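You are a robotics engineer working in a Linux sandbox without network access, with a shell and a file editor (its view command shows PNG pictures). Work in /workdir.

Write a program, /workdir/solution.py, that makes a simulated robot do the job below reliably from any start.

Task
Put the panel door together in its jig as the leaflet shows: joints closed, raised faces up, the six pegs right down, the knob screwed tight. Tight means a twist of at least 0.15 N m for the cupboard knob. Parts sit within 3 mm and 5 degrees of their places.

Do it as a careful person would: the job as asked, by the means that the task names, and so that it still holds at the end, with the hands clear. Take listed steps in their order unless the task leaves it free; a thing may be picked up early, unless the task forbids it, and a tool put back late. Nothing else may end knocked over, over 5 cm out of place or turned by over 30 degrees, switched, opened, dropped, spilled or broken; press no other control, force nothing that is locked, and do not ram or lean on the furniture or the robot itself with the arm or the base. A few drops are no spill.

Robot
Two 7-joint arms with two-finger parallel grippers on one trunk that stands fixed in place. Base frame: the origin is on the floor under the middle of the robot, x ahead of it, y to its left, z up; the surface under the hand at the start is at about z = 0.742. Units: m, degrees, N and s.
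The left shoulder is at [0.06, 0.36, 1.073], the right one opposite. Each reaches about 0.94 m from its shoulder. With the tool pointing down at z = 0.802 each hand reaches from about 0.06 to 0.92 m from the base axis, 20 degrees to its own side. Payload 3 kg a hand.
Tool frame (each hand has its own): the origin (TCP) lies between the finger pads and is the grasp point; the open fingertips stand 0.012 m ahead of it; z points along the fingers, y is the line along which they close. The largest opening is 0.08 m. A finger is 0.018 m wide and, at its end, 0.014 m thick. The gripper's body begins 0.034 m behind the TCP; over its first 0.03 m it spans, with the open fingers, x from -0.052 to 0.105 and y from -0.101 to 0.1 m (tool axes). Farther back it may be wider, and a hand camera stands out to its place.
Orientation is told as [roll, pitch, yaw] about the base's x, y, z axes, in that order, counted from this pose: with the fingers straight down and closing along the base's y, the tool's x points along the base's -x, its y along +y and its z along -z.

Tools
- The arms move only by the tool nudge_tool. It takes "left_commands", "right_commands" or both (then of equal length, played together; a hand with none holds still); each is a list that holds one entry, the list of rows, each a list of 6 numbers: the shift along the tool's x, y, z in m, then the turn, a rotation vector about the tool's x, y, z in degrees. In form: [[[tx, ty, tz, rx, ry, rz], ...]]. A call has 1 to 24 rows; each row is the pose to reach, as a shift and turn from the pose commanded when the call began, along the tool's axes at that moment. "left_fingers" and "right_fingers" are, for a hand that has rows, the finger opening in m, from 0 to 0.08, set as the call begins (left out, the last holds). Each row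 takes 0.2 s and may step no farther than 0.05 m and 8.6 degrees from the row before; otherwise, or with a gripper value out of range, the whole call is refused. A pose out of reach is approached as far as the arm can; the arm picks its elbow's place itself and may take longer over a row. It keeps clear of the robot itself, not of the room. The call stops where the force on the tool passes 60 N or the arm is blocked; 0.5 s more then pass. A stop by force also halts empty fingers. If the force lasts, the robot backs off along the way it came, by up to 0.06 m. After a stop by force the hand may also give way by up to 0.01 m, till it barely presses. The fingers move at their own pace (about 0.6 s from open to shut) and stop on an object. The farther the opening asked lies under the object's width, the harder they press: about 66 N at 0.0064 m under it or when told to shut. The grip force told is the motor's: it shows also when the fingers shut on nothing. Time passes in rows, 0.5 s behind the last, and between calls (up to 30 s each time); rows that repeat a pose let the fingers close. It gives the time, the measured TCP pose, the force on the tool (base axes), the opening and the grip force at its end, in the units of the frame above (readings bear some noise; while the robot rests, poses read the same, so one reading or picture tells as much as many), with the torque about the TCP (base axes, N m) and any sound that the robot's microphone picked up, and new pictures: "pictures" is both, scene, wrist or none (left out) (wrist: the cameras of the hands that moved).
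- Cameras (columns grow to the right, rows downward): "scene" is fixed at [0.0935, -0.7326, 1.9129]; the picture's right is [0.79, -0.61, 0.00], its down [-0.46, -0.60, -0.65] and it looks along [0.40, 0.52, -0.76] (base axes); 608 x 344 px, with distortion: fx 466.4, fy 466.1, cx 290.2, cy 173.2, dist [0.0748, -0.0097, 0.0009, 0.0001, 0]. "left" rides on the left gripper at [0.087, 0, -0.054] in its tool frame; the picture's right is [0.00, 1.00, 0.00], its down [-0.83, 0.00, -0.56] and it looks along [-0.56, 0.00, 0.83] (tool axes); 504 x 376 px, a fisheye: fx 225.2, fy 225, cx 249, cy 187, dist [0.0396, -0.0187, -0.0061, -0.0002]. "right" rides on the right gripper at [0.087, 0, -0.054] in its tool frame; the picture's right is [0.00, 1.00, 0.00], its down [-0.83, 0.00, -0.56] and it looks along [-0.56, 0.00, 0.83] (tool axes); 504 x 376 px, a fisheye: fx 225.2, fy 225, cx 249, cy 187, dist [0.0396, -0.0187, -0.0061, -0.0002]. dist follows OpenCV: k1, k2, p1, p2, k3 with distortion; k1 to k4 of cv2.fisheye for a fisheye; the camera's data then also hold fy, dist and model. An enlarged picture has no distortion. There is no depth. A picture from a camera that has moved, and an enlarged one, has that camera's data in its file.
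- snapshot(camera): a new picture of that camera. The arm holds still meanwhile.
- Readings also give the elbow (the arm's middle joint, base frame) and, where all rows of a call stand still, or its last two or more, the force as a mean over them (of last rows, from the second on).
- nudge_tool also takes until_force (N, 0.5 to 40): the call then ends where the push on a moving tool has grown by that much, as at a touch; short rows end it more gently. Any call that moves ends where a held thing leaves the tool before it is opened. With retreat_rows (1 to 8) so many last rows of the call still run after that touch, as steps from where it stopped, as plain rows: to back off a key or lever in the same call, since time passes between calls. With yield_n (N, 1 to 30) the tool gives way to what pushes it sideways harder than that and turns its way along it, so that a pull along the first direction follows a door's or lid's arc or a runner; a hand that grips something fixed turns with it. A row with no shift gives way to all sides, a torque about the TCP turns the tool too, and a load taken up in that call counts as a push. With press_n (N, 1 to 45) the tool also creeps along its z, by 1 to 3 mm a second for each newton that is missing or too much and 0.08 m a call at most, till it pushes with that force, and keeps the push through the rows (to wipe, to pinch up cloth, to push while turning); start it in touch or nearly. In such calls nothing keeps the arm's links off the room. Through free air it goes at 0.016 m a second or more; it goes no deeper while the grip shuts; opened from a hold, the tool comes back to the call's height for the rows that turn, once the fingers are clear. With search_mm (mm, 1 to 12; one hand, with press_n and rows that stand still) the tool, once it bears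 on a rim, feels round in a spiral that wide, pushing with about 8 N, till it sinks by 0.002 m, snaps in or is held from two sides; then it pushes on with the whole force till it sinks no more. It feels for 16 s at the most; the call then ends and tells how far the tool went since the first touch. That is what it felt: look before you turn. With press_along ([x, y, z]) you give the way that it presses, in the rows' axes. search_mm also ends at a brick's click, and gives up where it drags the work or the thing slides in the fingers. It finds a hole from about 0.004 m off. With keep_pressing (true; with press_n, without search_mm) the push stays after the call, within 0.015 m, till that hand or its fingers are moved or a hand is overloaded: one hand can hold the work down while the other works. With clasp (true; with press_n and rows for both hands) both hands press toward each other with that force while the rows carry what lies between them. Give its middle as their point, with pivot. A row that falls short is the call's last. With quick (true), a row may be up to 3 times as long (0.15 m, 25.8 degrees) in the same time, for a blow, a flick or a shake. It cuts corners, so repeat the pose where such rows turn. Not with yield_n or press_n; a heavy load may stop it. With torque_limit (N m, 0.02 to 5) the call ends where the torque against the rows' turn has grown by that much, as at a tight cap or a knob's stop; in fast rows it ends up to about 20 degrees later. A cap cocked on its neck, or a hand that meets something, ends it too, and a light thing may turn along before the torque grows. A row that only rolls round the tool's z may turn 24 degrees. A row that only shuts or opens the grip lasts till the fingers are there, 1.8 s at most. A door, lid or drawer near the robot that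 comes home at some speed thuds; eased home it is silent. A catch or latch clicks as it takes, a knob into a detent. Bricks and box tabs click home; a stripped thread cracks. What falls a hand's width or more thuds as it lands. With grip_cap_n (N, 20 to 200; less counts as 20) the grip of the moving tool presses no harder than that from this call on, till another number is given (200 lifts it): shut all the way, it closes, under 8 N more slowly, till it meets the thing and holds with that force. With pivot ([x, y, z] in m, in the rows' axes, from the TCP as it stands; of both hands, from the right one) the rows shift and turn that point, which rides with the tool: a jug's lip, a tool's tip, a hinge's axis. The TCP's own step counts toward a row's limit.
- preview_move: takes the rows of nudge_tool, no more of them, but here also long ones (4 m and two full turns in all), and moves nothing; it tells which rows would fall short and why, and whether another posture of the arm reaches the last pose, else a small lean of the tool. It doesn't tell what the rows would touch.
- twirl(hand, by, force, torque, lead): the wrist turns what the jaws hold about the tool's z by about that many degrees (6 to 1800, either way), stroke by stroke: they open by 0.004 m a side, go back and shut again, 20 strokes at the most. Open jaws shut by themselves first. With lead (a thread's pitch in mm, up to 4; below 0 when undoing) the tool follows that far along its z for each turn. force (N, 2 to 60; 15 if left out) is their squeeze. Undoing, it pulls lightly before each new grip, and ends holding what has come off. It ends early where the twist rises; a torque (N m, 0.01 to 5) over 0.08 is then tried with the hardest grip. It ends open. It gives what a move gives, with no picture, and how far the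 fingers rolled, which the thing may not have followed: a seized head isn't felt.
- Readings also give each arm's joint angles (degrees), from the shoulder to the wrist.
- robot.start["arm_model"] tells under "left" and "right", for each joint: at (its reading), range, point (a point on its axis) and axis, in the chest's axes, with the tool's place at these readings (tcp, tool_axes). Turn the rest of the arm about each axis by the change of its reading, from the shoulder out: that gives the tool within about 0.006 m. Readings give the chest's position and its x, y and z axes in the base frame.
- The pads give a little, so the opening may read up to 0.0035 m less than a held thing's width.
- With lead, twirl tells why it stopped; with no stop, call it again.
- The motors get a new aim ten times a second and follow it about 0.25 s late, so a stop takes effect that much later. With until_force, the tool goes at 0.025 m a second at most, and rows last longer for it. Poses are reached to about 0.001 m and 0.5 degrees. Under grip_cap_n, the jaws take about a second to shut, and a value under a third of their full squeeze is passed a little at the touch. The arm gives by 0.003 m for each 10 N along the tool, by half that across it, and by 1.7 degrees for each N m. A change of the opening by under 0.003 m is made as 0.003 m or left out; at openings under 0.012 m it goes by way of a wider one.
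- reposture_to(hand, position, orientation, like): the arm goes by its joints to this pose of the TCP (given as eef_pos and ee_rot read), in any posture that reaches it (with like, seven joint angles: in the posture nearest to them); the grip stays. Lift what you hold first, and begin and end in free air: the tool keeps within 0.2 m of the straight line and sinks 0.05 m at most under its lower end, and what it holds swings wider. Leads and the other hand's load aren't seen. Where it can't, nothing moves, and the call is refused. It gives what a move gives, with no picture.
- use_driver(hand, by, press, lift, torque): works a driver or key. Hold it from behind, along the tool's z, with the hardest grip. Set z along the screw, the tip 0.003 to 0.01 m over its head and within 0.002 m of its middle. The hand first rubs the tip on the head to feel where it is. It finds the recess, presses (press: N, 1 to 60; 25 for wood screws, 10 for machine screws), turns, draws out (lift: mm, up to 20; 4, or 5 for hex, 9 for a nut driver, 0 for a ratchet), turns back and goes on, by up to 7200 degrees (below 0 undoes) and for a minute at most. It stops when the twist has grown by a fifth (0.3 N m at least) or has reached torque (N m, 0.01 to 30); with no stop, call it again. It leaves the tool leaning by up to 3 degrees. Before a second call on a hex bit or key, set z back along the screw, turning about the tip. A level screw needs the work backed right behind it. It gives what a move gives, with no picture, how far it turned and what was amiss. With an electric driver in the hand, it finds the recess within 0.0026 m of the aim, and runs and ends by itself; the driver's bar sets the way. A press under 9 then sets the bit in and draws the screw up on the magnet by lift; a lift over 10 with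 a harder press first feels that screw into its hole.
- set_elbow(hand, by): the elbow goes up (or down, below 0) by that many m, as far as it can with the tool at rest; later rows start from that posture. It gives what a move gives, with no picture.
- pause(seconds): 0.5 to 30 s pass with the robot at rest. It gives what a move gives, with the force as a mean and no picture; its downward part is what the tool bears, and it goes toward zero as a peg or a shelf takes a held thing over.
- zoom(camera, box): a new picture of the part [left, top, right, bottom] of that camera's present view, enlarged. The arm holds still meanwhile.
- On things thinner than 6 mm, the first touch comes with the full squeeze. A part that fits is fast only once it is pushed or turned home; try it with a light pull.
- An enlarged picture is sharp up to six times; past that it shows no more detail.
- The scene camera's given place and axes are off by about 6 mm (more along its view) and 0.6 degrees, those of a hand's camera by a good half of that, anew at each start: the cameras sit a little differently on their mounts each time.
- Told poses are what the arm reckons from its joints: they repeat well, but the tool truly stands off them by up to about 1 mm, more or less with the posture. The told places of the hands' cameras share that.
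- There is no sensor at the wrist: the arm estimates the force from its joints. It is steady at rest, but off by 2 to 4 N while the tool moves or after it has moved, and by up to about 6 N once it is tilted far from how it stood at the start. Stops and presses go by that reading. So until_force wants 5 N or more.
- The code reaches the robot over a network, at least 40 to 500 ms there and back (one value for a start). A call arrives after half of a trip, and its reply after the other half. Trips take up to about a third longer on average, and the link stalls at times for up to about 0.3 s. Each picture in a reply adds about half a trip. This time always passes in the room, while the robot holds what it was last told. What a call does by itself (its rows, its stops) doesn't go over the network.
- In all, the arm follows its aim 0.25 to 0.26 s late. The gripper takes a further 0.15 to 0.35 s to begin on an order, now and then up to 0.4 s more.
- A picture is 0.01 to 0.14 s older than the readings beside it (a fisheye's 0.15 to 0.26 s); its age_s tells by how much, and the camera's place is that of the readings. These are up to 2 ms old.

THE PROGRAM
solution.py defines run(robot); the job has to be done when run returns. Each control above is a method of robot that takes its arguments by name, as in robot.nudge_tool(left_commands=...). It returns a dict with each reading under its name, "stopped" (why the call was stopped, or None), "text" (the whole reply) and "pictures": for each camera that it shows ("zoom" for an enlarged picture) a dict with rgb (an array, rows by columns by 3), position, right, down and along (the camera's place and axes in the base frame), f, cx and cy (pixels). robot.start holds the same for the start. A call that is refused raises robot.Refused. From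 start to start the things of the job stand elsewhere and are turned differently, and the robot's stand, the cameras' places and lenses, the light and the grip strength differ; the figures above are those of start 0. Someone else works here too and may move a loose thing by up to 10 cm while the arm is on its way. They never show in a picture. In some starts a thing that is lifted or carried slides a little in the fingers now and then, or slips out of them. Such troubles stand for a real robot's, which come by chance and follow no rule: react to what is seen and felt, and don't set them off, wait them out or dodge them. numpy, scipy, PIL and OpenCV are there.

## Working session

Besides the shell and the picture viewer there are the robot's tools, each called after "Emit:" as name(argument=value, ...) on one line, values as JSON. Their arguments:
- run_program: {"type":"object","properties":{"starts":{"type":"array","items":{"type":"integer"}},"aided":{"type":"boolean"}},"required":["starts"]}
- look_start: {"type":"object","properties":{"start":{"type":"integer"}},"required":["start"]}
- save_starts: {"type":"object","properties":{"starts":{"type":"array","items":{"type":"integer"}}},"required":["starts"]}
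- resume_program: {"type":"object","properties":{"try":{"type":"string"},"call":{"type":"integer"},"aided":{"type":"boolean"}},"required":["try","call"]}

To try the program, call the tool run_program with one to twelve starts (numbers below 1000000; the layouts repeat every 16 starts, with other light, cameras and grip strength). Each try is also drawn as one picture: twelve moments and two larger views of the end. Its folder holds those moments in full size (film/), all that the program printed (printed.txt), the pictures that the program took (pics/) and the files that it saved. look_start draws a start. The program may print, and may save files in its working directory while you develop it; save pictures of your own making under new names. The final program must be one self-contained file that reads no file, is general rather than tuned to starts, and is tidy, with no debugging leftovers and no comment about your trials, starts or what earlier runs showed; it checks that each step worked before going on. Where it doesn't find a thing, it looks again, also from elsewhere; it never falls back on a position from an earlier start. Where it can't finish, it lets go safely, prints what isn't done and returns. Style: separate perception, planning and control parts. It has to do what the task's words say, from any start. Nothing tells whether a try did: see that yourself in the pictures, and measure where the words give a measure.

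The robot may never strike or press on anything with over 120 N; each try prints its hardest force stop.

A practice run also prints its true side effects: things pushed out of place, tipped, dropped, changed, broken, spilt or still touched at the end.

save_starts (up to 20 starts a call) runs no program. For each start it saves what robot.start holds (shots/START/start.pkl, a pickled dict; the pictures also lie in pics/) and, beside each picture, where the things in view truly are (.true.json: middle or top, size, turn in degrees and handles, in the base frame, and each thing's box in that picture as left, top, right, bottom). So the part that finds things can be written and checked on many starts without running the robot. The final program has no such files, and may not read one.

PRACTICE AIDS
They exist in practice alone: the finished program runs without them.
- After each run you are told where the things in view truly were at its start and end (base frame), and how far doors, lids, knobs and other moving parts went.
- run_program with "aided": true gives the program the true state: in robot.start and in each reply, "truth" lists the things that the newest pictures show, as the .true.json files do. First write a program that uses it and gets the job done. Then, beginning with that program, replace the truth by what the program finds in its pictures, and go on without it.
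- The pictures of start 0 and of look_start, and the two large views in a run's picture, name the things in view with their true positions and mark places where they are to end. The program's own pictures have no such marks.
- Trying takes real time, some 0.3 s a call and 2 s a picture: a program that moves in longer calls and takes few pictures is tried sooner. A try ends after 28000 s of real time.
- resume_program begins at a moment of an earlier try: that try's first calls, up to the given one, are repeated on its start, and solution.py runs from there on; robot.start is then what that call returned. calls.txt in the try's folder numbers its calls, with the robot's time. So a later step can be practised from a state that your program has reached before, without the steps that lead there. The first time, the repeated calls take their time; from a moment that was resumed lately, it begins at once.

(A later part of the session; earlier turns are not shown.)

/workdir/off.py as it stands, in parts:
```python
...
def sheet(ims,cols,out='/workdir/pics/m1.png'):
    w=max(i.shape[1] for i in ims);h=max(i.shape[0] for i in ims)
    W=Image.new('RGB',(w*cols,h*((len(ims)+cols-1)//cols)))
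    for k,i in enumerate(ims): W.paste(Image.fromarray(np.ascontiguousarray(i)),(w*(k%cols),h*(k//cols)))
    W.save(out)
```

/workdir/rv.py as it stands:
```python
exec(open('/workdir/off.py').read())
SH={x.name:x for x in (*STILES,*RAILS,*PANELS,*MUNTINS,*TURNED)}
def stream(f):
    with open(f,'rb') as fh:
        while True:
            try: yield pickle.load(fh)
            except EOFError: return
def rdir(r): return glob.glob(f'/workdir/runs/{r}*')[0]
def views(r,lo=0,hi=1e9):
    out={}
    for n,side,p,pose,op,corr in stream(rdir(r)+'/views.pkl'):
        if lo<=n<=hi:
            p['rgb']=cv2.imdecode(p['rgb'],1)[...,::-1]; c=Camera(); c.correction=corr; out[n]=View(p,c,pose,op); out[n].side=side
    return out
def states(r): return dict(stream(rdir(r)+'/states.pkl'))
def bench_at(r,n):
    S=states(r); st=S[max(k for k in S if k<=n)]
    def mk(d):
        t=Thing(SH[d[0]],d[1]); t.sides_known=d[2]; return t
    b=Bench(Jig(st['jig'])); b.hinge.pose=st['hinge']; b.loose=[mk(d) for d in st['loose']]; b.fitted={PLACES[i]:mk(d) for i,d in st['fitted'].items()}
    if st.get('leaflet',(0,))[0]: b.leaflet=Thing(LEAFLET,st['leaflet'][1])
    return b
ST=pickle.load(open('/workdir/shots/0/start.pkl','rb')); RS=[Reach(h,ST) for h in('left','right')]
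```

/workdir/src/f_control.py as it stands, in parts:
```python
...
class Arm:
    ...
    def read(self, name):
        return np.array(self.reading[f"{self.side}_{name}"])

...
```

Emit:
run_program(starts=[81,84,86,89,90,91,93,95])

```text
start 81: the program ran to its end; ended at 1209 s after 544 calls; force stops 0; side effects: none; picture: runs/021_start81/film.png
truly, at the start (base frame, m): knob stile middle [0.535, 0.133, 0.76], turned -91.0 degrees; end rail middle [0.596, 0.512, 0.755], turned 36.0 degrees; lock rail middle [0.685, 0.191, 0.755], turned -23.0 degrees; end rail middle [0.631, 0.359, 0.755], turned 89.0 degrees; short raised panel middle [0.778, -0.099, 0.754], turned -91.0 degrees; short raised panel middle [0.688, -0.098, 0.754], turned -91.0 degrees; short muntin middle [0.567, -0.225, 0.755], turned 146.0 degrees; long raised panel middle [0.835, -0.241, 0.754], turned 139.0 degrees; long raised panel middle [0.686, -0.232, 0.754], turned -91.0 degrees; long muntin middle [0.668, 0.024, 0.755], turned 17.0 degrees; drawbore peg middle [0.764, 0.474, 0.767], turned -91.0 degrees; drawbore peg middle [0.764, 0.432, 0.767], turned -91.0 degrees; drawbore peg middle [0.715, 0.406, 0.765], turned -20.0 degrees; drawbore peg middle [0.806, 0.474, 0.767], turned -91.0 degrees; drawbore peg middle [0.806, 0.432, 0.767], turned -91.0 degrees; drawbore peg middle [0.805, 0.39, 0.767], turned -91.0 degrees
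truly, at the end (base frame, m): knob stile middle [0.657, 0.13, 0.76], turned -91.0 degrees; end rail middle [0.73, -0.001, 0.755], turned 89.0 degrees; lock rail middle [0.733, 0.149, 0.755], turned -91.0 degrees; end rail middle [0.735, 0.259, 0.755], turned -91.0 degrees; short raised panel middle [0.698, 0.207, 0.754], turned -90.0 degrees; short raised panel middle [0.77, 0.206, 0.754], turned -91.0 degrees; short muntin middle [0.735, 0.206, 0.755], turned -91.0 degrees; long raised panel middle [0.697, 0.073, 0.754], turned 89.0 degrees; long raised panel middle [0.768, 0.072, 0.754], turned -91.0 degrees; long muntin middle [0.732, 0.072, 0.755], turned 89.0 degrees; drawbore peg middle [0.659, 0.15, 0.765], turned -102.0 degrees; drawbore peg middle [0.656, 0.0, 0.765], turned -102.0 degrees; drawbore peg middle [0.807, 0.148, 0.765], turned -25.0 degrees; drawbore peg middle [0.661, 0.26, 0.765], turned -102.0 degrees; drawbore peg middle [0.809, 0.258, 0.765], turned -93.0 degrees; drawbore peg middle [0.804, -0.002, 0.765], turned -57.0 degrees
The door is together.
fitted 17 calls 544 sim 1209 real 1409

start 84: the program ran to its end; ended at 1185 s after 658 calls; force stops 1, the hardest at 389 N; side effects: none; picture: runs/021_start84/film.png
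truly, at the start (base frame, m): knob stile middle [0.405, 0.166, 0.768], turned -84.0 degrees; end rail middle [0.522, 0.603, 0.763], turned 76.0 degrees; lock rail middle [0.458, 0.402, 0.763], turned 98.0 degrees; end rail middle [0.53, 0.262, 0.763], turned 167.0 degrees; short raised panel middle [0.676, -0.034, 0.762], turned -84.0 degrees; short raised panel middle [0.609, -0.119, 0.762], turned -90.0 degrees; short muntin middle [0.491, 0.083, 0.763], turned 34.0 degrees; long raised panel middle [0.691, -0.167, 0.762], turned -84.0 degrees; long raised panel middle [0.605, -0.27, 0.76], turned -68.0 degrees; long muntin middle [0.445, -0.174, 0.763], turned -74.0 degrees; drawbore peg middle [0.59, 0.533, 0.775], turned -84.0 degrees; drawbore peg middle [0.594, 0.492, 0.775], turned -84.0 degrees; drawbore peg middle [0.595, 0.332, 0.773], turned 69.0 degrees; drawbore peg middle [0.631, 0.538, 0.775], turned -84.0 degrees; drawbore peg middle [0.636, 0.496, 0.775], turned -84.0 degrees; drawbore peg middle [0.65, 0.382, 0.773], turned -87.0 degrees
truly, at the end (base frame, m): knob stile middle [0.528, 0.177, 0.768], turned -84.0 degrees; end rail middle [0.618, 0.055, 0.763], turned 96.0 degrees; lock rail middle [0.601, 0.205, 0.763], turned 96.0 degrees; end rail middle [0.59, 0.314, 0.763], turned -84.0 degrees; short raised panel middle [0.631, 0.265, 0.762], turned -84.0 degrees; short raised panel middle [0.56, 0.257, 0.762], turned -84.0 degrees; short muntin middle [0.595, 0.261, 0.763], turned -84.0 degrees; long raised panel middle [0.645, 0.131, 0.762], turned -84.0 degrees; long raised panel middle [0.574, 0.124, 0.762], turned -84.0 degrees; long muntin middle [0.609, 0.128, 0.763], turned -84.0 degrees; drawbore peg middle [0.528, 0.197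, 0.773], turned -73.0 degrees; drawbore peg middle [0.544, 0.048, 0.773], turned -73.0 degrees; drawbore peg middle [0.675, 0.212, 0.773], turned 85.0 degrees; drawbore peg middle [0.516, 0.306, 0.773], turned 84.0 degrees; drawbore peg middle [0.663, 0.322, 0.773], turned -73.0 degrees; drawbore peg middle [0.691, 0.063, 0.773], turned -73.0 degrees
The door is together.
fitted 17 calls 658 sim 1185 real 1538

start 86: the program ran to its end; ended at 1214 s after 664 calls; force stops 2, the hardest at 60 N; side effects: none; picture: runs/021_start86/film.png
truly, at the start (base frame, m): knob stile middle [0.385, 0.073, 0.758], turned 95.0 degrees; end rail middle [0.478, 0.559, 0.753], turned -83.0 degrees; lock rail middle [0.476, 0.483, 0.753], turned 88.0 degrees; end rail middle [0.429, 0.366, 0.753], turned -91.0 degrees; short raised panel middle [0.643, -0.092, 0.752], turned -87.0 degrees; short raised panel middle [0.542, -0.099, 0.752], turned -114.0 degrees; short muntin middle [0.521, 0.039, 0.753], turned 80.0 degrees; long raised panel middle [0.698, -0.212, 0.752], turned 23.0 degrees; long raised panel middle [0.543, -0.279, 0.752], turned -107.0 degrees; long muntin middle [0.424, -0.238, 0.753], turned -87.0 degrees; drawbore peg middle [0.593, 0.479, 0.765], turned -87.0 degrees; drawbore peg middle [0.595, 0.437, 0.765], turned -87.0 degrees; drawbore peg middle [0.578, 0.372, 0.763], turned -91.0 degrees; drawbore peg middle [0.614, 0.581, 0.751], turned -99.0 degrees; drawbore peg middle [0.637, 0.439, 0.765], turned -87.0 degrees; drawbore peg middle [0.639, 0.397, 0.765], turned -87.0 degrees
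truly, at the end (base frame, m): knob stile middle [0.507, 0.131, 0.758], turned -87.0 degrees; end rail middle [0.589, 0.004, 0.753], turned 93.0 degrees; lock rail middle [0.582, 0.154, 0.753], turned 93.0 degrees; end rail middle [0.577, 0.264, 0.753], turned -87.0 degrees; short raised panel middle [0.614, 0.213, 0.752], turned -87.0 degrees; short raised panel middle [0.543, 0.21, 0.752], turned -87.0 degrees; short muntin middle [0.578, 0.212, 0.753], turned 93.0 degrees; long raised panel middle [0.549, 0.076, 0.752], turned 93.0 degrees; long raised panel middle [0.62, 0.079, 0.752], turned -87.0 degrees; long muntin middle [0.584, 0.078, 0.753], turned -87.0 degrees; drawbore peg middle [0.515, 0.001, 0.763], turned -71.0 degrees; drawbore peg middle [0.502, 0.261, 0.763], turned -31.0 degrees; drawbore peg middle [0.662, 0.007, 0.763], turned -99.0 degrees; drawbore peg middle [0.508, 0.151, 0.763], turned -97.0 degrees; drawbore peg middle [0.65, 0.267, 0.763], turned -98.0 degrees; drawbore peg middle [0.655, 0.157, 0.763], turned -76.0 degrees
The door is together.
fitted 17 calls 664 sim 1214 real 1621

start 89: the program ran to its end; ended at 1352 s after 649 calls; force stops 0; side effects: none; picture: runs/021_start89/film.png
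truly, at the start (base frame, m): knob stile middle [0.535, -0.022, 0.768], turned 136.0 degrees; end rail middle [0.539, 0.391, 0.763], turned 80.0 degrees; lock rail middle [0.531, 0.278, 0.763], turned -91.0 degrees; end rail middle [0.572, 0.171, 0.763], turned 110.0 degrees; short raised panel middle [0.68, -0.252, 0.762], turned -91.0 degrees; short raised panel middle [0.59, -0.251, 0.762], turned -91.0 degrees; short muntin middle [0.469, -0.321, 0.763], turned -7.0 degrees; long raised panel middle [0.738, -0.427, 0.762], turned 48.0 degrees; long raised panel middle [0.588, -0.385, 0.762], turned -91.0 degrees; long muntin middle [0.447, -0.464, 0.762], turned -132.0 degrees; drawbore peg middle [0.657, 0.363, 0.773], turned 81.0 degrees; drawbore peg middle [0.663, 0.28, 0.775], turned -91.0 degrees; drawbore peg middle [0.663, 0.238, 0.775], turned -91.0 degrees; drawbore peg middle [0.725, 0.38, 0.773], turned 37.0 degrees; drawbore peg middle [0.705, 0.279, 0.775], turned -91.0 degrees; drawbore peg middle [0.705, 0.237, 0.775], turned -91.0 degrees
truly, at the end (base frame, m): knob stile middle [0.557, -0.023, 0.768], turned -91.0 degrees; end rail middle [0.631, -0.154, 0.763], turned 89.0 degrees; lock rail middle [0.633, -0.004, 0.763], turned -91.0 degrees; end rail middle [0.635, 0.107, 0.763], turned -91.0 degrees; short raised panel middle [0.598, 0.054, 0.762], turned -91.0 degrees; short raised panel middle [0.67, 0.052, 0.762], turned -91.0 degrees; short muntin middle [0.634, 0.054, 0.763], turned 89.0 degrees; long raised panel middle [0.597, -0.081, 0.762], turned 89.0 degrees; long raised panel middle [0.668, -0.082, 0.762], turned -91.0 degrees; long muntin middle [0.633, -0.081, 0.763], turned -91.0 degrees; drawbore peg middle [0.558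, -0.153, 0.773], turned 80.0 degrees; drawbore peg middle [0.605, -0.077, 0.777], turned -91.0 degrees; drawbore peg middle [0.707, -0.004, 0.773], turned -92.0 degrees; drawbore peg middle [0.559, -0.003, 0.773], turned 36.0 degrees; drawbore peg middle [0.709, 0.106, 0.773], turned -92.0 degrees; drawbore peg middle [0.705, -0.154, 0.773], turned -91.0 degrees
Stopped because the peg cannot be got at. Parts not fitted: 1 x peg, 1 x knob
fitted 15 calls 649 sim 1352 real 1559

start 90: the program ran to its end; ended at 1102 s after 645 calls; force stops 0; side effects: none; picture: runs/021_start90/film.png
truly, at the start (base frame, m): knob stile middle [0.483, 0.051, 0.761], turned -91.0 degrees; end rail middle [0.675, 0.486, 0.756], turned 67.0 degrees; lock rail middle [0.561, 0.294, 0.756], turned -97.0 degrees; end rail middle [0.566, 0.149, 0.756], turned -167.0 degrees; short raised panel middle [0.726, -0.181, 0.755], turned -91.0 degrees; short raised panel middle [0.647, -0.186, 0.755], turned 79.0 degrees; short muntin middle [0.556, -0.139, 0.756], turned 86.0 degrees; long raised panel middle [0.769, -0.386, 0.755], turned -121.0 degrees; long raised panel middle [0.634, -0.313, 0.755], turned -91.0 degrees; long muntin middle [0.47, -0.348, 0.756], turned 75.0 degrees; drawbore peg middle [0.713, 0.393, 0.768], turned -91.0 degrees; drawbore peg middle [0.712, 0.351, 0.768], turned -91.0 degrees; drawbore peg middle [0.701, 0.272, 0.766], turned -112.0 degrees; drawbore peg middle [0.785, 0.385, 0.766], turned 51.0 degrees; drawbore peg middle [0.754, 0.35, 0.768], turned -91.0 degrees; drawbore peg middle [0.753, 0.308, 0.768], turned -91.0 degrees
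truly, at the end (base frame, m): knob stile middle [0.605, 0.05, 0.761], turned -91.0 degrees; end rail middle [0.678, -0.082, 0.756], turned 89.0 degrees; lock rail middle [0.681, 0.068, 0.756], turned -91.0 degrees; end rail middle [0.683, 0.178, 0.756], turned -91.0 degrees; short raised panel middle [0.646, 0.126, 0.755], turned -91.0 degrees; short raised panel middle [0.718, 0.125, 0.755], turned 89.0 degrees; short muntin middle [0.682, 0.125, 0.756], turned 89.0 degrees; long raised panel middle [0.643, -0.008, 0.755], turned -91.0 degrees; long raised panel middle [0.715, -0.009, 0.755], turned -91.0 degrees; long muntin middle [0.679, -0.009, 0.756], turned 89.0 degrees; drawbore peg middle [0.607, 0.07, 0.766], turned -80.0 degrees; drawbore peg middle [0.604, -0.08, 0.766], turned -102.0 degrees; drawbore peg middle [0.752, -0.083, 0.766], turned -102.0 degrees; drawbore peg middle [0.609, 0.18, 0.766], turned 55.0 degrees; drawbore peg middle [0.757, 0.177, 0.766], turned -92.0 degrees; drawbore peg middle [0.754, 0.067, 0.766], turned -92.0 degrees
The door is together.
fitted 17 calls 645 sim 1102 real 1340

start 91: the program ran to its end; ended at 1228 s after 708 calls; force stops 0; side effects: none; picture: runs/021_start91/film.png
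truly, at the start (base frame, m): knob stile middle [0.494, 0.107, 0.761], turned -96.0 degrees; end rail middle [0.576, 0.474, 0.756], turned 159.0 degrees; lock rail middle [0.775, 0.516, 0.756], turned -95.0 degrees; end rail middle [0.62, 0.243, 0.756], turned -155.0 degrees; short raised panel middle [0.714, -0.146, 0.755], turned -96.0 degrees; short raised panel middle [0.628, -0.055, 0.755], turned 26.0 degrees; short muntin middle [0.615, 0.04, 0.756], turned 5.0 degrees; long raised panel middle [0.763, -0.243, 0.755], turned 175.0 degrees; long raised panel middle [0.61, -0.27, 0.755], turned -96.0 degrees; long muntin middle [0.504, -0.194, 0.756], turned 171.0 degrees; drawbore peg middle [0.754, 0.426, 0.768], turned -96.0 degrees; drawbore peg middle [0.749, 0.384, 0.768], turned -96.0 degrees; drawbore peg middle [0.717, 0.238, 0.766], turned 91.0 degrees; drawbore peg middle [0.796, 0.421, 0.768], turned -96.0 degrees; drawbore peg middle [0.791, 0.379, 0.768], turned -96.0 degrees; drawbore peg middle [0.787, 0.338, 0.768], turned -96.0 degrees
truly, at the end (base frame, m): knob stile middle [0.616, 0.092, 0.761], turned -96.0 degrees; end rail middle [0.677, -0.044, 0.756], turned 84.0 degrees; lock rail middle [0.693, 0.104, 0.756], turned -96.0 degrees; end rail middle [0.705, 0.214, 0.756], turned -96.0 degrees; short raised panel middle [0.664, 0.165, 0.755], turned -96.0 degrees; short raised panel middle [0.734, 0.157, 0.755], turned 84.0 degrees; short muntin middle [0.699, 0.161, 0.756], turned 83.0 degrees; long raised panel middle [0.649, 0.032, 0.755], turned -96.0 degrees; long raised panel middle [0.72, 0.024, 0.755], turned -96.0 degrees; long muntin middle [0.685, 0.028, 0.756], turned 84.0 degrees; drawbore peg middle [0.603, -0.037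, 0.766], turned -107.0 degrees; drawbore peg middle [0.632, 0.221, 0.766], turned -107.0 degrees; drawbore peg middle [0.767, 0.097, 0.766], turned 86.0 degrees; drawbore peg middle [0.62, 0.112, 0.766], turned -107.0 degrees; drawbore peg middle [0.778, 0.206, 0.766], turned -107.0 degrees; drawbore peg middle [0.75, -0.052, 0.766], turned -107.0 degrees
The door is together.
fitted 17 calls 708 sim 1228 real 1429

start 93: the program ran to its end; ended at 1212 s after 691 calls; force stops 0; side effects: none; picture: runs/021_start93/film.png
truly, at the start (base frame, m): knob stile middle [0.478, 0.061, 0.774], turned -93.0 degrees; end rail middle [0.773, 0.517, 0.765], turned 90.0 degrees; lock rail middle [0.589, 0.395, 0.769], turned 180.0 degrees; end rail middle [0.665, -0.028, 0.769], turned 11.0 degrees; short raised panel middle [0.713, -0.179, 0.768], turned -93.0 degrees; short raised panel middle [0.623, -0.174, 0.768], turned -93.0 degrees; short muntin middle [0.549, 0.031, 0.769], turned 66.0 degrees; long raised panel middle [0.757, -0.316, 0.768], turned 130.0 degrees; long raised panel middle [0.607, -0.358, 0.768], turned 69.0 degrees; long muntin middle [0.502, -0.316, 0.769], turned 78.0 degrees; drawbore peg middle [0.719, 0.395, 0.781], turned -93.0 degrees; drawbore peg middle [0.717, 0.353, 0.781], turned -93.0 degrees; drawbore peg middle [0.734, 0.275, 0.779], turned -69.0 degrees; drawbore peg middle [0.766, 0.438, 0.779], turned 38.0 degrees; drawbore peg middle [0.759, 0.35, 0.781], turned -93.0 degrees; drawbore peg middle [0.757, 0.309, 0.781], turned -93.0 degrees
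truly, at the end (base frame, m): knob stile middle [0.599, 0.055, 0.774], turned -93.0 degrees; end rail middle [0.682, 0.181, 0.769], turned -93.0 degrees; lock rail middle [0.676, 0.071, 0.769], turned -93.0 degrees; end rail middle [0.669, -0.079, 0.769], turned 87.0 degrees; short raised panel middle [0.644, 0.129, 0.768], turned -93.0 degrees; short raised panel middle [0.715, 0.126, 0.768], turned -93.0 degrees; short muntin middle [0.679, 0.128, 0.769], turned 87.0 degrees; long raised panel middle [0.636, -0.004, 0.768], turned 87.0 degrees; long raised panel middle [0.708, -0.008, 0.768], turned 87.0 degrees; long muntin middle [0.672, -0.006, 0.769], turned 87.0 degrees; drawbore peg middle [0.594, -0.075, 0.779], turned -104.0 degrees; drawbore peg middle [0.602, 0.075, 0.779], turned -82.0 degrees; drawbore peg middle [0.742, -0.082, 0.779], turned -82.0 degrees; drawbore peg middle [0.608, 0.185, 0.779], turned 31.0 degrees; drawbore peg middle [0.755, 0.177, 0.779], turned -104.0 degrees; drawbore peg middle [0.75, 0.068, 0.779], turned -104.0 degrees
The door is together.
fitted 17 calls 691 sim 1212 real 1499

start 95: the program ran to its end; ended at 1315 s after 695 calls; force stops 1, the hardest at 60 N; side effects: none; picture: runs/021_start95/film.png
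truly, at the start (base frame, m): knob stile middle [0.498, 0.094, 0.765], turned -86.0 degrees; end rail middle [0.559, 0.179, 0.76], turned -4.0 degrees; lock rail middle [0.479, 0.513, 0.76], turned 162.0 degrees; end rail middle [0.633, 0.348, 0.76], turned -8.0 degrees; short raised panel middle [0.761, -0.115, 0.759], turned -86.0 degrees; short raised panel middle [0.666, -0.092, 0.759], turned -33.0 degrees; short muntin middle [0.518, -0.185, 0.76], turned -177.0 degrees; long raised panel middle [0.841, -0.267, 0.759], turned 127.0 degrees; long raised panel middle [0.681, -0.256, 0.759], turned -86.0 degrees; long muntin middle [0.606, -0.296, 0.76], turned -87.0 degrees; drawbore peg middle [0.696, 0.454, 0.772], turned -86.0 degrees; drawbore peg middle [0.699, 0.412, 0.772], turned -86.0 degrees; drawbore peg middle [0.712, 0.334, 0.77], turned 127.0 degrees; drawbore peg middle [0.746, 0.538, 0.77], turned -135.0 degrees; drawbore peg middle [0.835, 0.417, 0.743], turned 84.0 degrees; drawbore peg middle [0.744, 0.374, 0.772], turned -86.0 degrees
truly, at the end (base frame, m): knob stile middle [0.619, 0.103, 0.765], turned -86.0 degrees; end rail middle [0.686, 0.238, 0.76], turned -86.0 degrees; lock rail middle [0.694, 0.128, 0.76], turned 94.0 degrees; end rail middle [0.704, -0.022, 0.76], turned 94.0 degrees; short raised panel middle [0.653, 0.182, 0.759], turned -86.0 degrees; short raised panel middle [0.726, 0.187, 0.759], turned 94.0 degrees; short muntin middle [0.689, 0.184, 0.76], turned -86.0 degrees; long raised panel middle [0.664, 0.048, 0.759], turned 95.0 degrees; long raised panel middle [0.735, 0.054, 0.759], turned -86.0 degrees; long muntin middle [0.7, 0.051, 0.76], turned -85.0 degrees; drawbore peg middle [0.63, -0.027, 0.77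], turned -75.0 degrees; drawbore peg middle [0.759, 0.244, 0.77], turned -74.0 degrees; drawbore peg middle [0.778, -0.016, 0.77], turned 128.0 degrees; drawbore peg middle [0.619, 0.122, 0.77], turned -120.0 degrees; drawbore peg middle [0.611, 0.232, 0.77], turned -143.0 degrees; drawbore peg middle [0.767, 0.133, 0.77], turned -79.0 degrees
The door is together.
fitted 17 calls 695 sim 1315 real 1544
```

```bash
cd /workdir && for s in 81 84 86 89 90 91 93 95; do echo == $s; grep -E "PRACTICE|SETBACK|DOOR|passed its" runs/021_start$s/log.txt | cut -c1-250; done
```

```text
== 81
[531 1185s] DOOR gap, rack [ 2.8 -0.1]
[542 1201s] DOOR gap, rack [ 1.3 -0.1]
== 84
[393 639s]     nudge_tool left  {'left_fingers': 0.0} F [ 0.9 -3.1  3.7] stops so far: 1, the hardest at 389 N | stopped in row 1 (left hand): the force on the tool passed its limit at 389 N (the readings are from after the stop); the commanded pose 
[422 669s] SETBACK the peg was not where it had been
[438 685s] SETBACK the peg was not where it had been
[474 753s] SETBACK the peg was not where it had been
[550 876s] SETBACK a peg does not go right down
[558 885s] SETBACK the fingers did not close on the peg
[647 1168s] DOOR gap, rack [ 2.9 -0.3]
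[656 1180s] DOOR gap, rack [-0.2  0.2]
== 86
[144 219s] PRACTICE DROP short muntin 2 12 [-126.3  -54.1   42.1]
[194 306s] SETBACK the fingers did not close on the short panel
[235 383s] SETBACK the short muntin was not where it had been
[279 461s]     nudge_tool right  {'until_force': 8} F [0.  1.8 1. ] stops so far: 1, the hardest at 60 N | stopped in row 1 (right hand): the force on the tool passed its limit at 60 N (the readings are from after the stop); the commanded pose is now
[285 466s] SETBACK the long panel did not go home
[402 659s]     nudge_tool left  {'until_force': 9.0} F [-1.3  0.5  2.2] stops so far: 2, the hardest at 60 N | stopped in row 1 (left hand): the force on the tool passed its limit at 60 N (the readings are from after the stop); the commanded pose is 
[436 704s] SETBACK a peg is not in its hole
[469 738s] SETBACK the peg was not where it had been
[516 803s] PRACTICE DROP peg 6 15 [-72.4 123.   35.8]
[529 819s] SETBACK a peg is not in its hole
[653 1196s] DOOR gap, rack [6.1 0. ]
[662 1207s] DOOR gap, rack [-1.9  0.6]
== 89
[111 211s] PRACTICE DROP end rail 1 2 [-90.3 130.   26.4]
[143 251s] SETBACK the end rail was not where it had been
[296 526s] SETBACK the long muntin was not where it had been
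[482 876s] PRACTICE DROP peg 11 15 [-114.9  -58.4   36. ]
[495 896s] SETBACK a peg is not in its hole
[563 1040s] SETBACK the peg was not where it had been
[564 1072s] SETBACK the peg cannot be got at
[577 1085s] SETBACK the peg cannot be got at
[607 1185s] SETBACK the peg was not where it had been
[608 1217s] SETBACK the peg cannot be got at
[621 1231s] SETBACK the peg cannot be got at
[634 1274s] SETBACK the peg cannot be got at
[647 1316s] SETBACK the peg cannot be got at
== 90
[304 475s] PRACTICE DROP short panel 1 13 [  -9.2 -228.4   41.8]
[365 542s] SETBACK the short panel was not where it had been
[541 800s] PRACTICE DROP peg 5 10 [-59.  220.2  36.4]
[554 814s] SETBACK a peg is not in its hole
[634 1085s] DOOR gap, rack [2.7 0.1]
[643 1096s] DOOR gap, rack [0.6 0.4]
== 91
[155 230s] SETBACK the fingers did not close on the short panel
[344 540s] PRACTICE DROP long panel 15 16 [-175.   -57.7   28.1]
[478 731s] SETBACK a peg is not in its hole
[502 756s] PRACTICE DROP peg 14 15 [-130.7 -130.    36.1]
[515 773s] SETBACK a peg is not in its hole
[537 810s] PRACTICE DROP peg 2 16 [-141.3 -126.6   52.1]
[564 839s] SETBACK the peg was not where it had been
[687 1192s] DOOR gap, rack [5.8 1.3]
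[706 1222s] DOOR gap, rack [-1.9 -0.5]
== 93
[165 234s] PRACTICE DROP short muntin 1 11 [-183.7  -26.8   42.2]
[189 268s] SETBACK the fingers met something behind the lock rail
[209 289s] PRACTICE DROP short muntin 5 11 [-187.2  113.1   42.1]
[238 322s] SETBACK the short muntin was not where it had been
[310 446s] PRACTICE DROP short panel 0 2 [-175.    77.3   27.4]
[524 757s] PRACTICE DROP peg 7 15 [-80.9  87.1  35.8]
[537 773s] SETBACK a peg is not in its hole
[680 1196s] DOOR gap, rack [ 1.8 -0.2]
[689 1206s] DOOR gap, rack [-0.6  0.1]
== 95
[106 181s] SETBACK the end rail slipped out of the fingers
[216 366s] SETBACK the fingers did not close on the short panel
[263 445s] SETBACK the long panel slipped out of the fingers
[426 728s] SETBACK the knob stile did not go home
[480 807s] PRACTICE DROP peg 3 8 [-12.2 233.8  35.5]
[493 824s] SETBACK a peg is not in its hole
[512 845s]     nudge_tool left  {'left_fingers': 0.0} F [-1.3  2.1  1.3] stops so far: 1, the hardest at 60 N | stopped in row 1 (left hand): the force on the tool passed its limit at 60 N (the readings are from after the stop); the commanded pose is
[523 859s] SETBACK a peg is not in its hole
[678 1284s] DOOR gap, rack [ 2.  -2.4]
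[693 1308s] DOOR gap, rack [-0.3  0.1]
```

```bash
cd /workdir && awk -F'[][ ]' '$2>=384 && $2<=440' runs/021_start84/log.txt | cut -c1-200; grep found runs/021_start84/log.txt | head -18 | cut -c1-100;  awk -F'[][ ]' '$2>=506 && $2<=524' runs/021_start95/log.txt | cut -c1-200
```

```text
[385 627s]    feel True left [ 0.2  0.1 -7.7] F [-0.9 -0.6 -0.1]
[386 628s] DONE peg@[  15.6 -130.6    0.7] yaw 0.0 tilt 0 s0.91
[386 628s] START_PEG peg@[-31. 261.   2.] yaw -0.0 tilt 0 s0.93 ->(16,20)
[386 628s]    plan ('left', [0.0, 0.0, 34.0], 'lean', 0, 'open', 24, 'goal', [15.5, 19.4, 8.0])
[390 635s]    refit peg@[-31.7 261.1   2. ] yaw -0.0 tilt 0 s0.90 moved [-0.7  0.1  0. ] [ 0.  0. -0.]
[392 638s]    feel False left [ 0.   0.  -0.1] F [0.4 0.  0.2]
[393 639s]     nudge_tool left  {'left_fingers': 0.0} F [ 0.9 -3.1  3.7] stops so far: 1, the hardest at 389 N | stopped in row 1 (left hand): the force on the tool passed its limit at 389 N (the read
[397 644s]    in hand peg [-0.5 -0.4 -0.9] [0.1 0.  0. ] 0.76 width 9.5
[397 644s]    refit hinge stile@[19.  -2.2  0. ] yaw -0.1 tilt 0 s0.92 moved [ 1.5 -1.7  0. ] [ 0.   0.  -0.2]
[399 646s]    feel False left [0.2 0.3 0.5] F [-0.5 -0.7  0.3]
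[401 648s] PRESS_PEG peg@[17.1 17.8  8. ] yaw -0.1 tilt 0 s0.90 ->(16,20)
[404 653s]    feel True left [-0.3  0.3 -7.8] F [ 0.7 -1.1  1.1]
[405 655s]     nudge_tool left  {'press_n': 20} F [-4.5 -1.1 21.2] stops so far: 1, the hardest at 389 N
[405 655s]    went [ 1.1 -0.4 -0.1] [-0.1 -0.3 -0. ]
[406 656s] DONE peg@[17.1 17.8  0.7] yaw -0.1 tilt 0 s0.90
[406 656s] START_PEG peg@[ 10.9 302.8   2. ] yaw -6.3 tilt 0 s0.75 ->(16,130)
[406 656s]    plan ('left', [0.0, 0.0, 34.0], 'lean', 0, 'open', 24, 'goal', [17.4, 127.8, 8.0])
[409 660s]    refit peg@[-29.6 301.    2. ] yaw -6.3 tilt 0 s0.77 moved [ 1.5 -1.7  0. ] [0. 0. 0.]
[409 660s]    refit peg@[ 10.9 344.8   2. ] yaw -6.3 tilt 0 s0.23 moved [0. 0. 0.] [0. 0. 0.]
[409 660s]    refit peg@[-29.2 342.9   2. ] yaw -6.3 tilt 0 s0.70 moved [ 1.8 -1.8  0. ] [0. 0. 0.]
[409 660s]    refit peg@[ 10.9 302.8   2. ] yaw -6.3 tilt 0 s0.40 moved [0. 0. 0.] [0. 0. 0.]
[409 660s] FIND AGAIN ['peg', 'peg']
[411 663s]    joints [3.0, 29.0, -30.0, 104.0, 12.0, 65.0, -22.0] -> [-6.0, 27.0, -19.0, 104.0, 6.0, 64.0, -18.0] [-0.1  0.   0.2] [0. 0. 0.]
[422 669s]    found peg@[ 15.9 339.3   2. ] yaw -6.4 tilt 0 s0.64 
[422 669s]    found peg@[ 15.  297.7   2. ] yaw -6.4 tilt 0 s0.69 
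[422 669s] SETBACK the peg was not where it had been
[423 672s] FIND AGAIN []
[423 672s] START_PEG peg@[ 15.  297.7   2. ] yaw -6.4 tilt 0 s0.69 ->(16,130)
[423 672s]    plan ('left', [0.0, 0.0, 34.0], 'lean', 0, 'open', 24, 'goal', [17.4, 127.8, 8.0])
[426 676s]    refit peg@[ 15.  297.7   2. ] yaw -6.4 tilt 0 s0.38 moved [0. 0. 0.] [0. 0. 0.]
[426 676s] FIND AGAIN ['peg']
[438 685s]    found peg@[ 15.6 297.4   2. ] yaw -6.4 tilt 0 s0.62 
[438 685s] SETBACK the peg was not where it had been
[439 716s] FIND AGAIN []
[439 716s] START_PEG peg@[ 15.6 297.4   2. ] yaw -6.4 tilt 0 s0.62 ->(16,130)
[439 716s]    plan ('left', [0.0, 0.0, 34.0], 'lean', 0, 'open', 24, 'goal', [17.4, 127.8, 8.0])
[81 103s]    found long panel@[  -7.7 -362.     0. ] yaw -0.0 tilt 0 s0.94 
[81 103s]    found knob stile@[-255.    -0.2    0. ] yaw -0.0 tilt 0 s0.94 
[81 103s]    found lock rail@[-175.9  228.9    0. ] yaw 2.0 tilt 0 s0.89 
[81 103s]    found end rail@[-120.2   81.9    0. ] yaw -109.2 tilt 0 s0.87 
[81 103s]    found short panel@[  -7.9 -227.9    0. ] yaw -0.0 tilt 0 s0.87 
[81 103s]    found end rail@[-90.9 421.8   0. ] yaw 160.1 tilt 0 s0.86 
[81 103s]    found long muntin@[-252.9 -341.9    0. ] yaw 9.7 tilt 0 s0.84 
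[81 103s]    found short panel@[ -83.8 -306.     0. ] yaw -6.1 tilt 0 s0.80 
[81 103s]    found short muntin@[-179.1  -91.8    0. ] yaw -62.2 tilt 0 s0.79 
[81 103s]    found long panel@[-104.4 -453.8   -2.6] yaw 15.5 tilt 9 s0.78 
[81 103s]    found peg@[-48.  143.6   0. ] yaw -6.4 tilt 0 s0.90 
[81 103s]    found peg@[-31.1 302.7   2. ] yaw -6.4 tilt 0 s0.75 
[81 103s]    found peg@[ 12.  187.9   0. ] yaw -6.3 tilt 0 s0.84 
[81 103s]    found peg@[ 10.9 344.8   2. ] yaw -6.3 tilt 0 s0.76 
[81 103s]    found peg@[ 10.9 302.8   2. ] yaw -6.3 tilt 0 s0.75 
[81 103s]    found peg@[-31.  344.7   2. ] yaw -6.3 tilt 0 s0.75 
[81 103s]    found knob@[-272.3 -237.     0. ] yaw -6.3 tilt 0 s0.61 
[422 669s]    found peg@[ 15.9 339.3   2. ] yaw -6.4 tilt 0 s0.64 
[506 835s]    found peg@[-11.7 233.2   0. ] yaw -4.2 tilt 0 s0.88 
[506 835s] START_PEG peg@[-11.7 233.2   0. ] yaw -4.2 tilt 0 s0.88 ->(16,130)
[506 835s]    plan ('left', [0.0, 0.0, 34.0], 'lean', 0, 'open', 24, 'goal', [16.3, 129.8, 8.0])
[509 840s]    refit peg@[-11.6 233.3   0. ] yaw -4.2 tilt 0 s0.90 moved [0.1 0.1 0. ] [0. 0. 0.]
[511 844s]    feel False left [-0.2  0.4  0.1] F [-0.8  0.6  0.9]
[512 845s]     nudge_tool left  {'left_fingers': 0.0} F [-1.3  2.1  1.3] stops so far: 1, the hardest at 60 N | stopped in row 1 (left hand): the force on the tool passed its limit at 60 N (the readin
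[516 848s]    in hand peg [0. 0. 0.] [0. 0. 0.] 0.0 width 10.4
[518 851s]    feel False left [-0.2 -0.1 -0.2] F [ 0.6  1.5 -0.1]
[520 854s] PRESS_PEG peg@[ 16.6 130.    8. ] yaw -0.1 tilt 0 s0.90 ->(16,130)
[523 859s]    feel False left [-0.3  0.3 -0.3] F [-0.9  0.9 -0.1]
[523 859s] SETBACK a peg is not in its hole
[524 860s] FIND AGAIN ['peg']
```

```bash
cd /workdir && grep -E "passed its" runs/0*/log.txt | sed -E 's/\(the readings.*//; s/the force on the tool passed its limit//; s/stops so far//' | cut -c1-210; grep -E "passed its" runs/021_start84/log.txt | cut -c200-700; grep -E "passed its" runs/021_start95/log.txt | cut -c200-700; grep -h "in hand peg" runs/02[01]*/log.txt | awk '{print $NF}' | sort -n | uniq -c | tr '\n' ' '
```

```text
runs/016_start37/log.txt:[449 692s]     nudge_tool right  {'until_force': 9.0} F [ 0.2 -0.1  0.6] : 1, the hardest at 60 N | stopped in row 1 (right hand):  at 60 N 
runs/017_start54/log.txt:[393 627s]     nudge_tool left  {'until_force': 7} F [-0.2 -0.6 -0.9] : 1, the hardest at 60 N | stopped in row 1 (left hand):  at 60 N 
runs/017_start54/log.txt:[395 630s]     nudge_tool left  {'until_force': 9} F [ 0.1 -1.  -1.1] : 2, the hardest at 60 N | stopped in row 1 (left hand):  at 60 N 
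runs/017_start58/log.txt:[293 596s]     nudge_tool right  {'until_force': 7} F [-2.1  0.1  2.8] : 1, the hardest at 60 N | stopped in row 1 (right hand):  at 60 N 
runs/017_start58/log.txt:[385 772s]     nudge_tool right  {'until_force': 8} F [ 0.7  1.5 -0.6] : 2, the hardest at 60 N | stopped in row 1 (right hand):  at 60 N 
runs/020_start64/log.txt:[289 452s]     nudge_tool left  {'until_force': 9.0} F [0.  0.2 1.1] : 1, the hardest at 60 N | stopped in row 1 (left hand):  at 60 N 
runs/020_start64/log.txt:[543 809s]     nudge_tool left  {'left_fingers': 0.0} F [ 2.5 -0.9  2.3] : 2, the hardest at 60 N | stopped in row 1 (left hand):  at 60 N 
runs/021_start84/log.txt:[393 639s]     nudge_tool left  {'left_fingers': 0.0} F [ 0.9 -3.1  3.7] : 1, the hardest at 389 N | stopped in row 1 (left hand):  at 389 N 
runs/021_start86/log.txt:[279 461s]     nudge_tool right  {'until_force': 8} F [0.  1.8 1. ] : 1, the hardest at 60 N | stopped in row 1 (right hand):  at 60 N 
runs/021_start86/log.txt:[402 659s]     nudge_tool left  {'until_force': 9.0} F [-1.3  0.5  2.2] : 2, the hardest at 60 N | stopped in row 1 (left hand):  at 60 N 
runs/021_start95/log.txt:[512 845s]     nudge_tool left  {'left_fingers': 0.0} F [-1.3  2.1  1.3] : 1, the hardest at 60 N | stopped in row 1 (left hand):  at 60 N 
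dings are from after the stop); the commanded pose is now the measured one
ngs are from after the stop); the commanded pose is now the measured one
      1 8.4       1 8.5       5 8.6       5 8.7      14 8.8       6 8.9      15 9.0       8 9.1       5 9.2       1 9.4       1 9.5       4 9.8      18 9.9       5 10.0       1 10.1       1 10.4       1 14.6       1 14.7       1 14.8       1 14.9       1 15.0       3 15.1       2 15.2       1 15.4 
```

```bash
cd /workdir && cat > t38.py <<'E'
exec(open('rv.py').read())
import sys
ims=[]
r=sys.argv[1]
V=views(r,int(sys.argv[2]),int(sys.argv[-1]))
for n in map(int,sys.argv[2:]):
    v=V[n]
    ims.append(cv2.resize(v.rgb.clip(0,255).astype(np.uint8)[::-1,::-1],(500,int(500*v.size[1]/v.size[0])),interpolation=cv2.INTER_CUBIC))
sheet(ims,min(3,len(ims)))
E
python t38.py 021_start84 389 390 397 408 409 422
```

```text
(no output)
```

View /workdir/pics/m1.png

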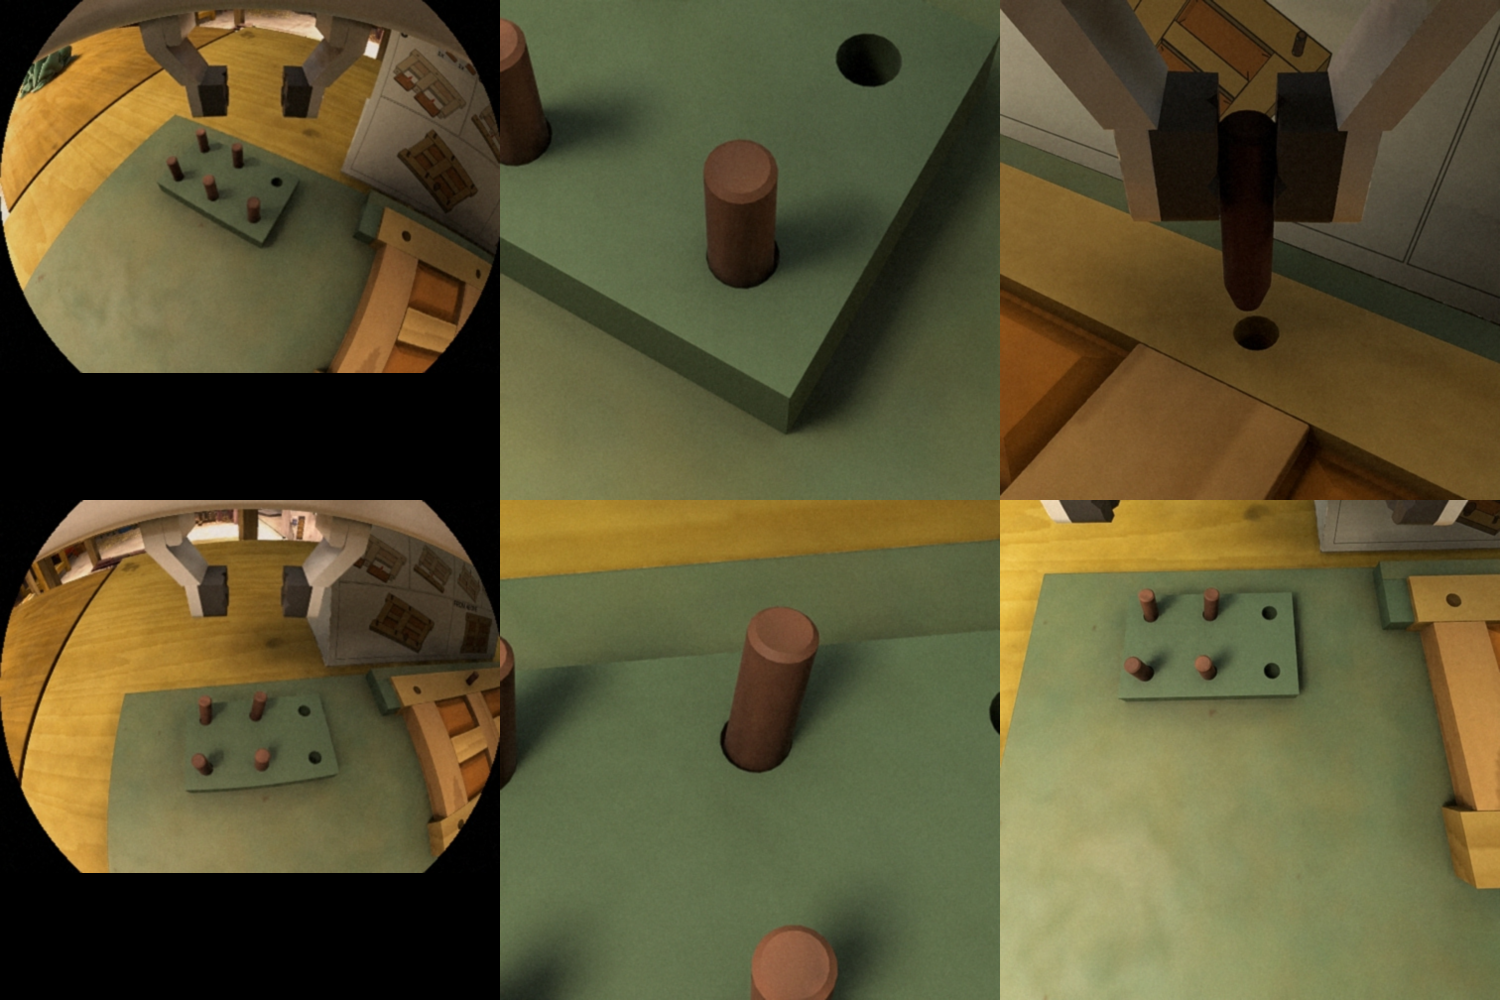

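```bash
cd /workdir && sed -n 390,394p runs/021_start84/calls.txt; awk -F'[][ ]' '$2>=524 && $2<=570' runs/021_start95/log.txt | grep found | cut -c1-200; awk -F'[][ ]' '$2>=536 && $2<=548' runs/020_start64/log.txt | cut -c1-160;  awk -F'[][ ]' '$2>=394 && $2<=404' runs/021_start86/log.txt | cut -c1-160; cat > solution.py <<'E'
import numpy as np
def run(robot):
    Z=[0]*6
    def call(rows,**k):
        o=robot.nudge_tool(left_commands=[rows],**k)
        return o
    o=call([Z,Z],left_fingers=0.0); print(o['text'])
    rng=np.random.default_rng(0)
    for name in ('plain','cap60','cap30','to4'):
        ev=[];W=[];F=[];T=[]
        for i in range(30):
            d=[rng.uniform(-1,1)*1e-3,rng.uniform(-2.5,2.5)*1e-3,0,0,0,0]
            a=call([Z,Z],left_fingers=0.024,grip_cap_n=200)
            a=call([d,d])
            k=dict(plain=dict(left_fingers=0.0),cap60=dict(left_fingers=0.0,grip_cap_n=60),cap30=dict(left_fingers=0.0,grip_cap_n=30),to4=dict(left_fingers=0.006))[name]
            o=call([Z,Z],**k)
            if o['stopped']: ev.append((i,round(d[1]*1e3,1),o['stopped'][-60:]))
            W.append(o['left_gripper_width']);F.append(o['left_finger_force']);T.append(o['time_s']-a['time_s'])
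            call([Z,Z],left_fingers=0.024); call([[-x for x in d]]*2)
        print(name,ev,np.percentile(W,[0,50,100]),np.percentile(F,[0,50,100]),np.mean(T))
E
```

```text
390 635.2 s zoom
391 636.3 s nudge_tool
392 637.9 s nudge_tool
393 639.3 s nudge_tool
394 640.7 s nudge_tool
[536 870s]    found peg@[-12.4 233.1   0. ] yaw -4.2 tilt 0 s0.90 
[536 800s]    feel True left [-0.4 -0.  -7.2] F [ 1.  -0.5  2.6]
[537 801s] DONE peg@[-132.8   20.1    0.2] yaw -0.1 tilt 0 s0.94
[537 801s] START_PEG peg@[ 34.  420.3   0. ] yaw 0.8 tilt 0 s0.95 ->(-132,130)
[537 801s]    plan ('left', [0.0, 0.0, 34.0], 'lean', 0, 'open', 24, 'goal', [-132.7, 130.1, 8.0])
[540 805s]    refit peg@[ 34.2 420.9   0. ] yaw 0.8 tilt 0 s0.92 moved [0.2 0.6 0. ] [0. 0. 0.]
[542 808s]    feel False left [ 0.5 -0.4  0.2] F [1.6 0.  0.7]
[543 809s]     nudge_tool left  {'left_fingers': 0.0} F [ 2.5 -0.9  2.3] stops so far: 2, the hardest at 60 N | stopped in row 1 (left hand): the force on the t
[544 810s] PRACTICE DROP peg 5 12 [-39.9 291.7  35.8]
[395 641s]    refit knob stile@[-259.6  -51.2    0. ] yaw -177.0 tilt 0 s0.93 moved [-1.2 -1.9  0. ] [0.  0.  0.3]
[397 644s]    feel False left [ 1.   0.1 -0.4] F [ 3.2 -0.2  0.4]
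[402 659s]     nudge_tool left  {'until_force': 9.0} F [-1.3  0.5  2.2] stops so far: 2, the hardest at 60 N | stopped in row 1 (left hand): the force on the to
[402 659s]    feel True left [ 0.7  0.6 -1.7] F [-1.3  0.5  2.2]
```

Emit:
resume_program(try="021_start84", call=392)

```text
start 84: the program ran to its end; ended at 1355 s after 601 calls; force stops 1, the hardest at 389 N; side effects: none; picture: runs/022_start84/film.png
truly, at the start (base frame, m): knob stile middle [0.405, 0.166, 0.768], turned -84.0 degrees; end rail middle [0.522, 0.603, 0.763], turned 76.0 degrees; lock rail middle [0.458, 0.402, 0.763], turned 98.0 degrees; end rail middle [0.53, 0.262, 0.763], turned 167.0 degrees; short raised panel middle [0.676, -0.034, 0.762], turned -84.0 degrees; short raised panel middle [0.609, -0.119, 0.762], turned -90.0 degrees; short muntin middle [0.491, 0.083, 0.763], turned 34.0 degrees; long raised panel middle [0.691, -0.167, 0.762], turned -84.0 degrees; long raised panel middle [0.605, -0.27, 0.76], turned -68.0 degrees; long muntin middle [0.445, -0.174, 0.763], turned -74.0 degrees; drawbore peg middle [0.59, 0.533, 0.775], turned -84.0 degrees; drawbore peg middle [0.594, 0.492, 0.775], turned -84.0 degrees; drawbore peg middle [0.595, 0.332, 0.773], turned 69.0 degrees; drawbore peg middle [0.631, 0.538, 0.775], turned -84.0 degrees; drawbore peg middle [0.636, 0.496, 0.775], turned -84.0 degrees; drawbore peg middle [0.65, 0.382, 0.773], turned -87.0 degrees
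truly, at the end (base frame, m): knob stile middle [0.528, 0.179, 0.768], turned -84.0 degrees; end rail middle [0.618, 0.057, 0.763], turned 96.0 degrees; lock rail middle [0.601, 0.206, 0.763], turned 96.0 degrees; end rail middle [0.589, 0.316, 0.763], turned -84.0 degrees; short raised panel middle [0.631, 0.267, 0.762], turned -84.0 degrees; short raised panel middle [0.559, 0.259, 0.762], turned -84.0 degrees; short muntin middle [0.595, 0.263, 0.763], turned -84.0 degrees; long raised panel middle [0.646, 0.133, 0.762], turned -84.0 degrees; long raised panel middle [0.574, 0.126, 0.762], turned -84.0 degrees; long muntin middle [0.61, 0.13, 0.763], turned -84.0 degrees; drawbore peg middle [0.592, 0.533, 0.775], turned -82.0 degrees; drawbore peg middle [0.597, 0.491, 0.775], turned -81.0 degrees; drawbore peg middle [0.601, 0.45, 0.775], turned 92.0 degrees; drawbore peg middle [0.634, 0.538, 0.775], turned -80.0 degrees; drawbore peg middle [0.639, 0.496, 0.775], turned -82.0 degrees; drawbore peg middle [0.691, 0.066, 0.773], turned -78.0 degrees
time_s: 639.3
left_eef_pos: [0.6016, 0.4481, 0.7944]
left_ee_rot: [-0.1, 0.3, 36.1]
left_wrist_force: [0.9, -3.1, 3.7]
left_mean force: [-2.61, -1.62, 7.47]
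left_torque: [-0.12, 0.08, 0.06]
left_gripper_width: 0.0091
left_finger_force: 10.4
left_joint angles: [17.1, 31.2, -24.3, 125.2, 26.9, 28.7, 8.1]
left_elbow: [0.2879, 0.3251, 1.3041]
right_eef_pos: [0.4222, -0.6203, 1.0516]
right_ee_rot: [0.1, -0.1, -9.6]
right_wrist_force: [0.2, 0.5, 0.6]
right_mean force: [0.78, 1.19, 0.61]
right_torque: [-0.02, -0.02, -0.18]
right_gripper_width: 0.0798
right_finger_force: 0.1
right_joint angles: [2.1, -20.0, -36.0, 139.0, -13.5, 58.2, -15.5]
right_elbow: [0.0159, -0.4101, 1.3931]
left joints allow a turn about the tool's z of: [270.0, -130.0]
chest position: [-0.0001, -0.0001, 1.073]
chest axes: [[1.0, 0.0, 0.0001], [0.0, 1.0, 0.0001], [-0.0001, -0.0001, 1.0]]
stops so far: 1, the hardest at 389 N
stopped in row 1 (left hand): the force on the tool passed its limit at 389 N (the readings are from after the stop); the commanded pose is now the measured one
plain [] [0.0091 0.0091 0.0091] [45.  46.  46.7] 1.4133333333333364
cap60 [] [0.0091 0.0091 0.0091] [45.4 46.  46.7] 1.4033333333333264
cap30 [] [0.0091 0.0091 0.0091] [27.  28.7 30.8] 1.8499999999999885
to4 [] [0.0091 0.0091 0.0095] [22.5 28.8 30.5] 1.4733333333333272
```

```bash
cd /workdir && cat > solution.py <<'E'
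import numpy as np
def run(robot):
    Z=[0]*6
    def call(rows,**k):
        o=robot.nudge_tool(left_commands=[rows],**k)
        return o
    o=call([Z,Z],left_fingers=0.0,grip_cap_n=35); print(o['stopped'],o['left_mean force'],o['left_eef_pos'],o['left_gripper_width'])
    call([Z,Z],left_fingers=0.024,grip_cap_n=200)
    call([[0,0,0.004,0,0,0]]*2)
    out=[]
    for i in range(60):
        o=call([Z,Z],left_fingers=0.0)
        out.append(f"{o['left_eef_pos'][2]*1e3-794.4:.1f}:{o['left_mean force'][2]:.0f}"+(' STOP'+o['stopped'][-12:] if o['stopped'] else ''))
        call([Z,Z],left_fingers=0.024); call([[0,0,-0.0002,0,0,0]]*2)
    print(' '.join(out))
E
```

```text
(no output)
```

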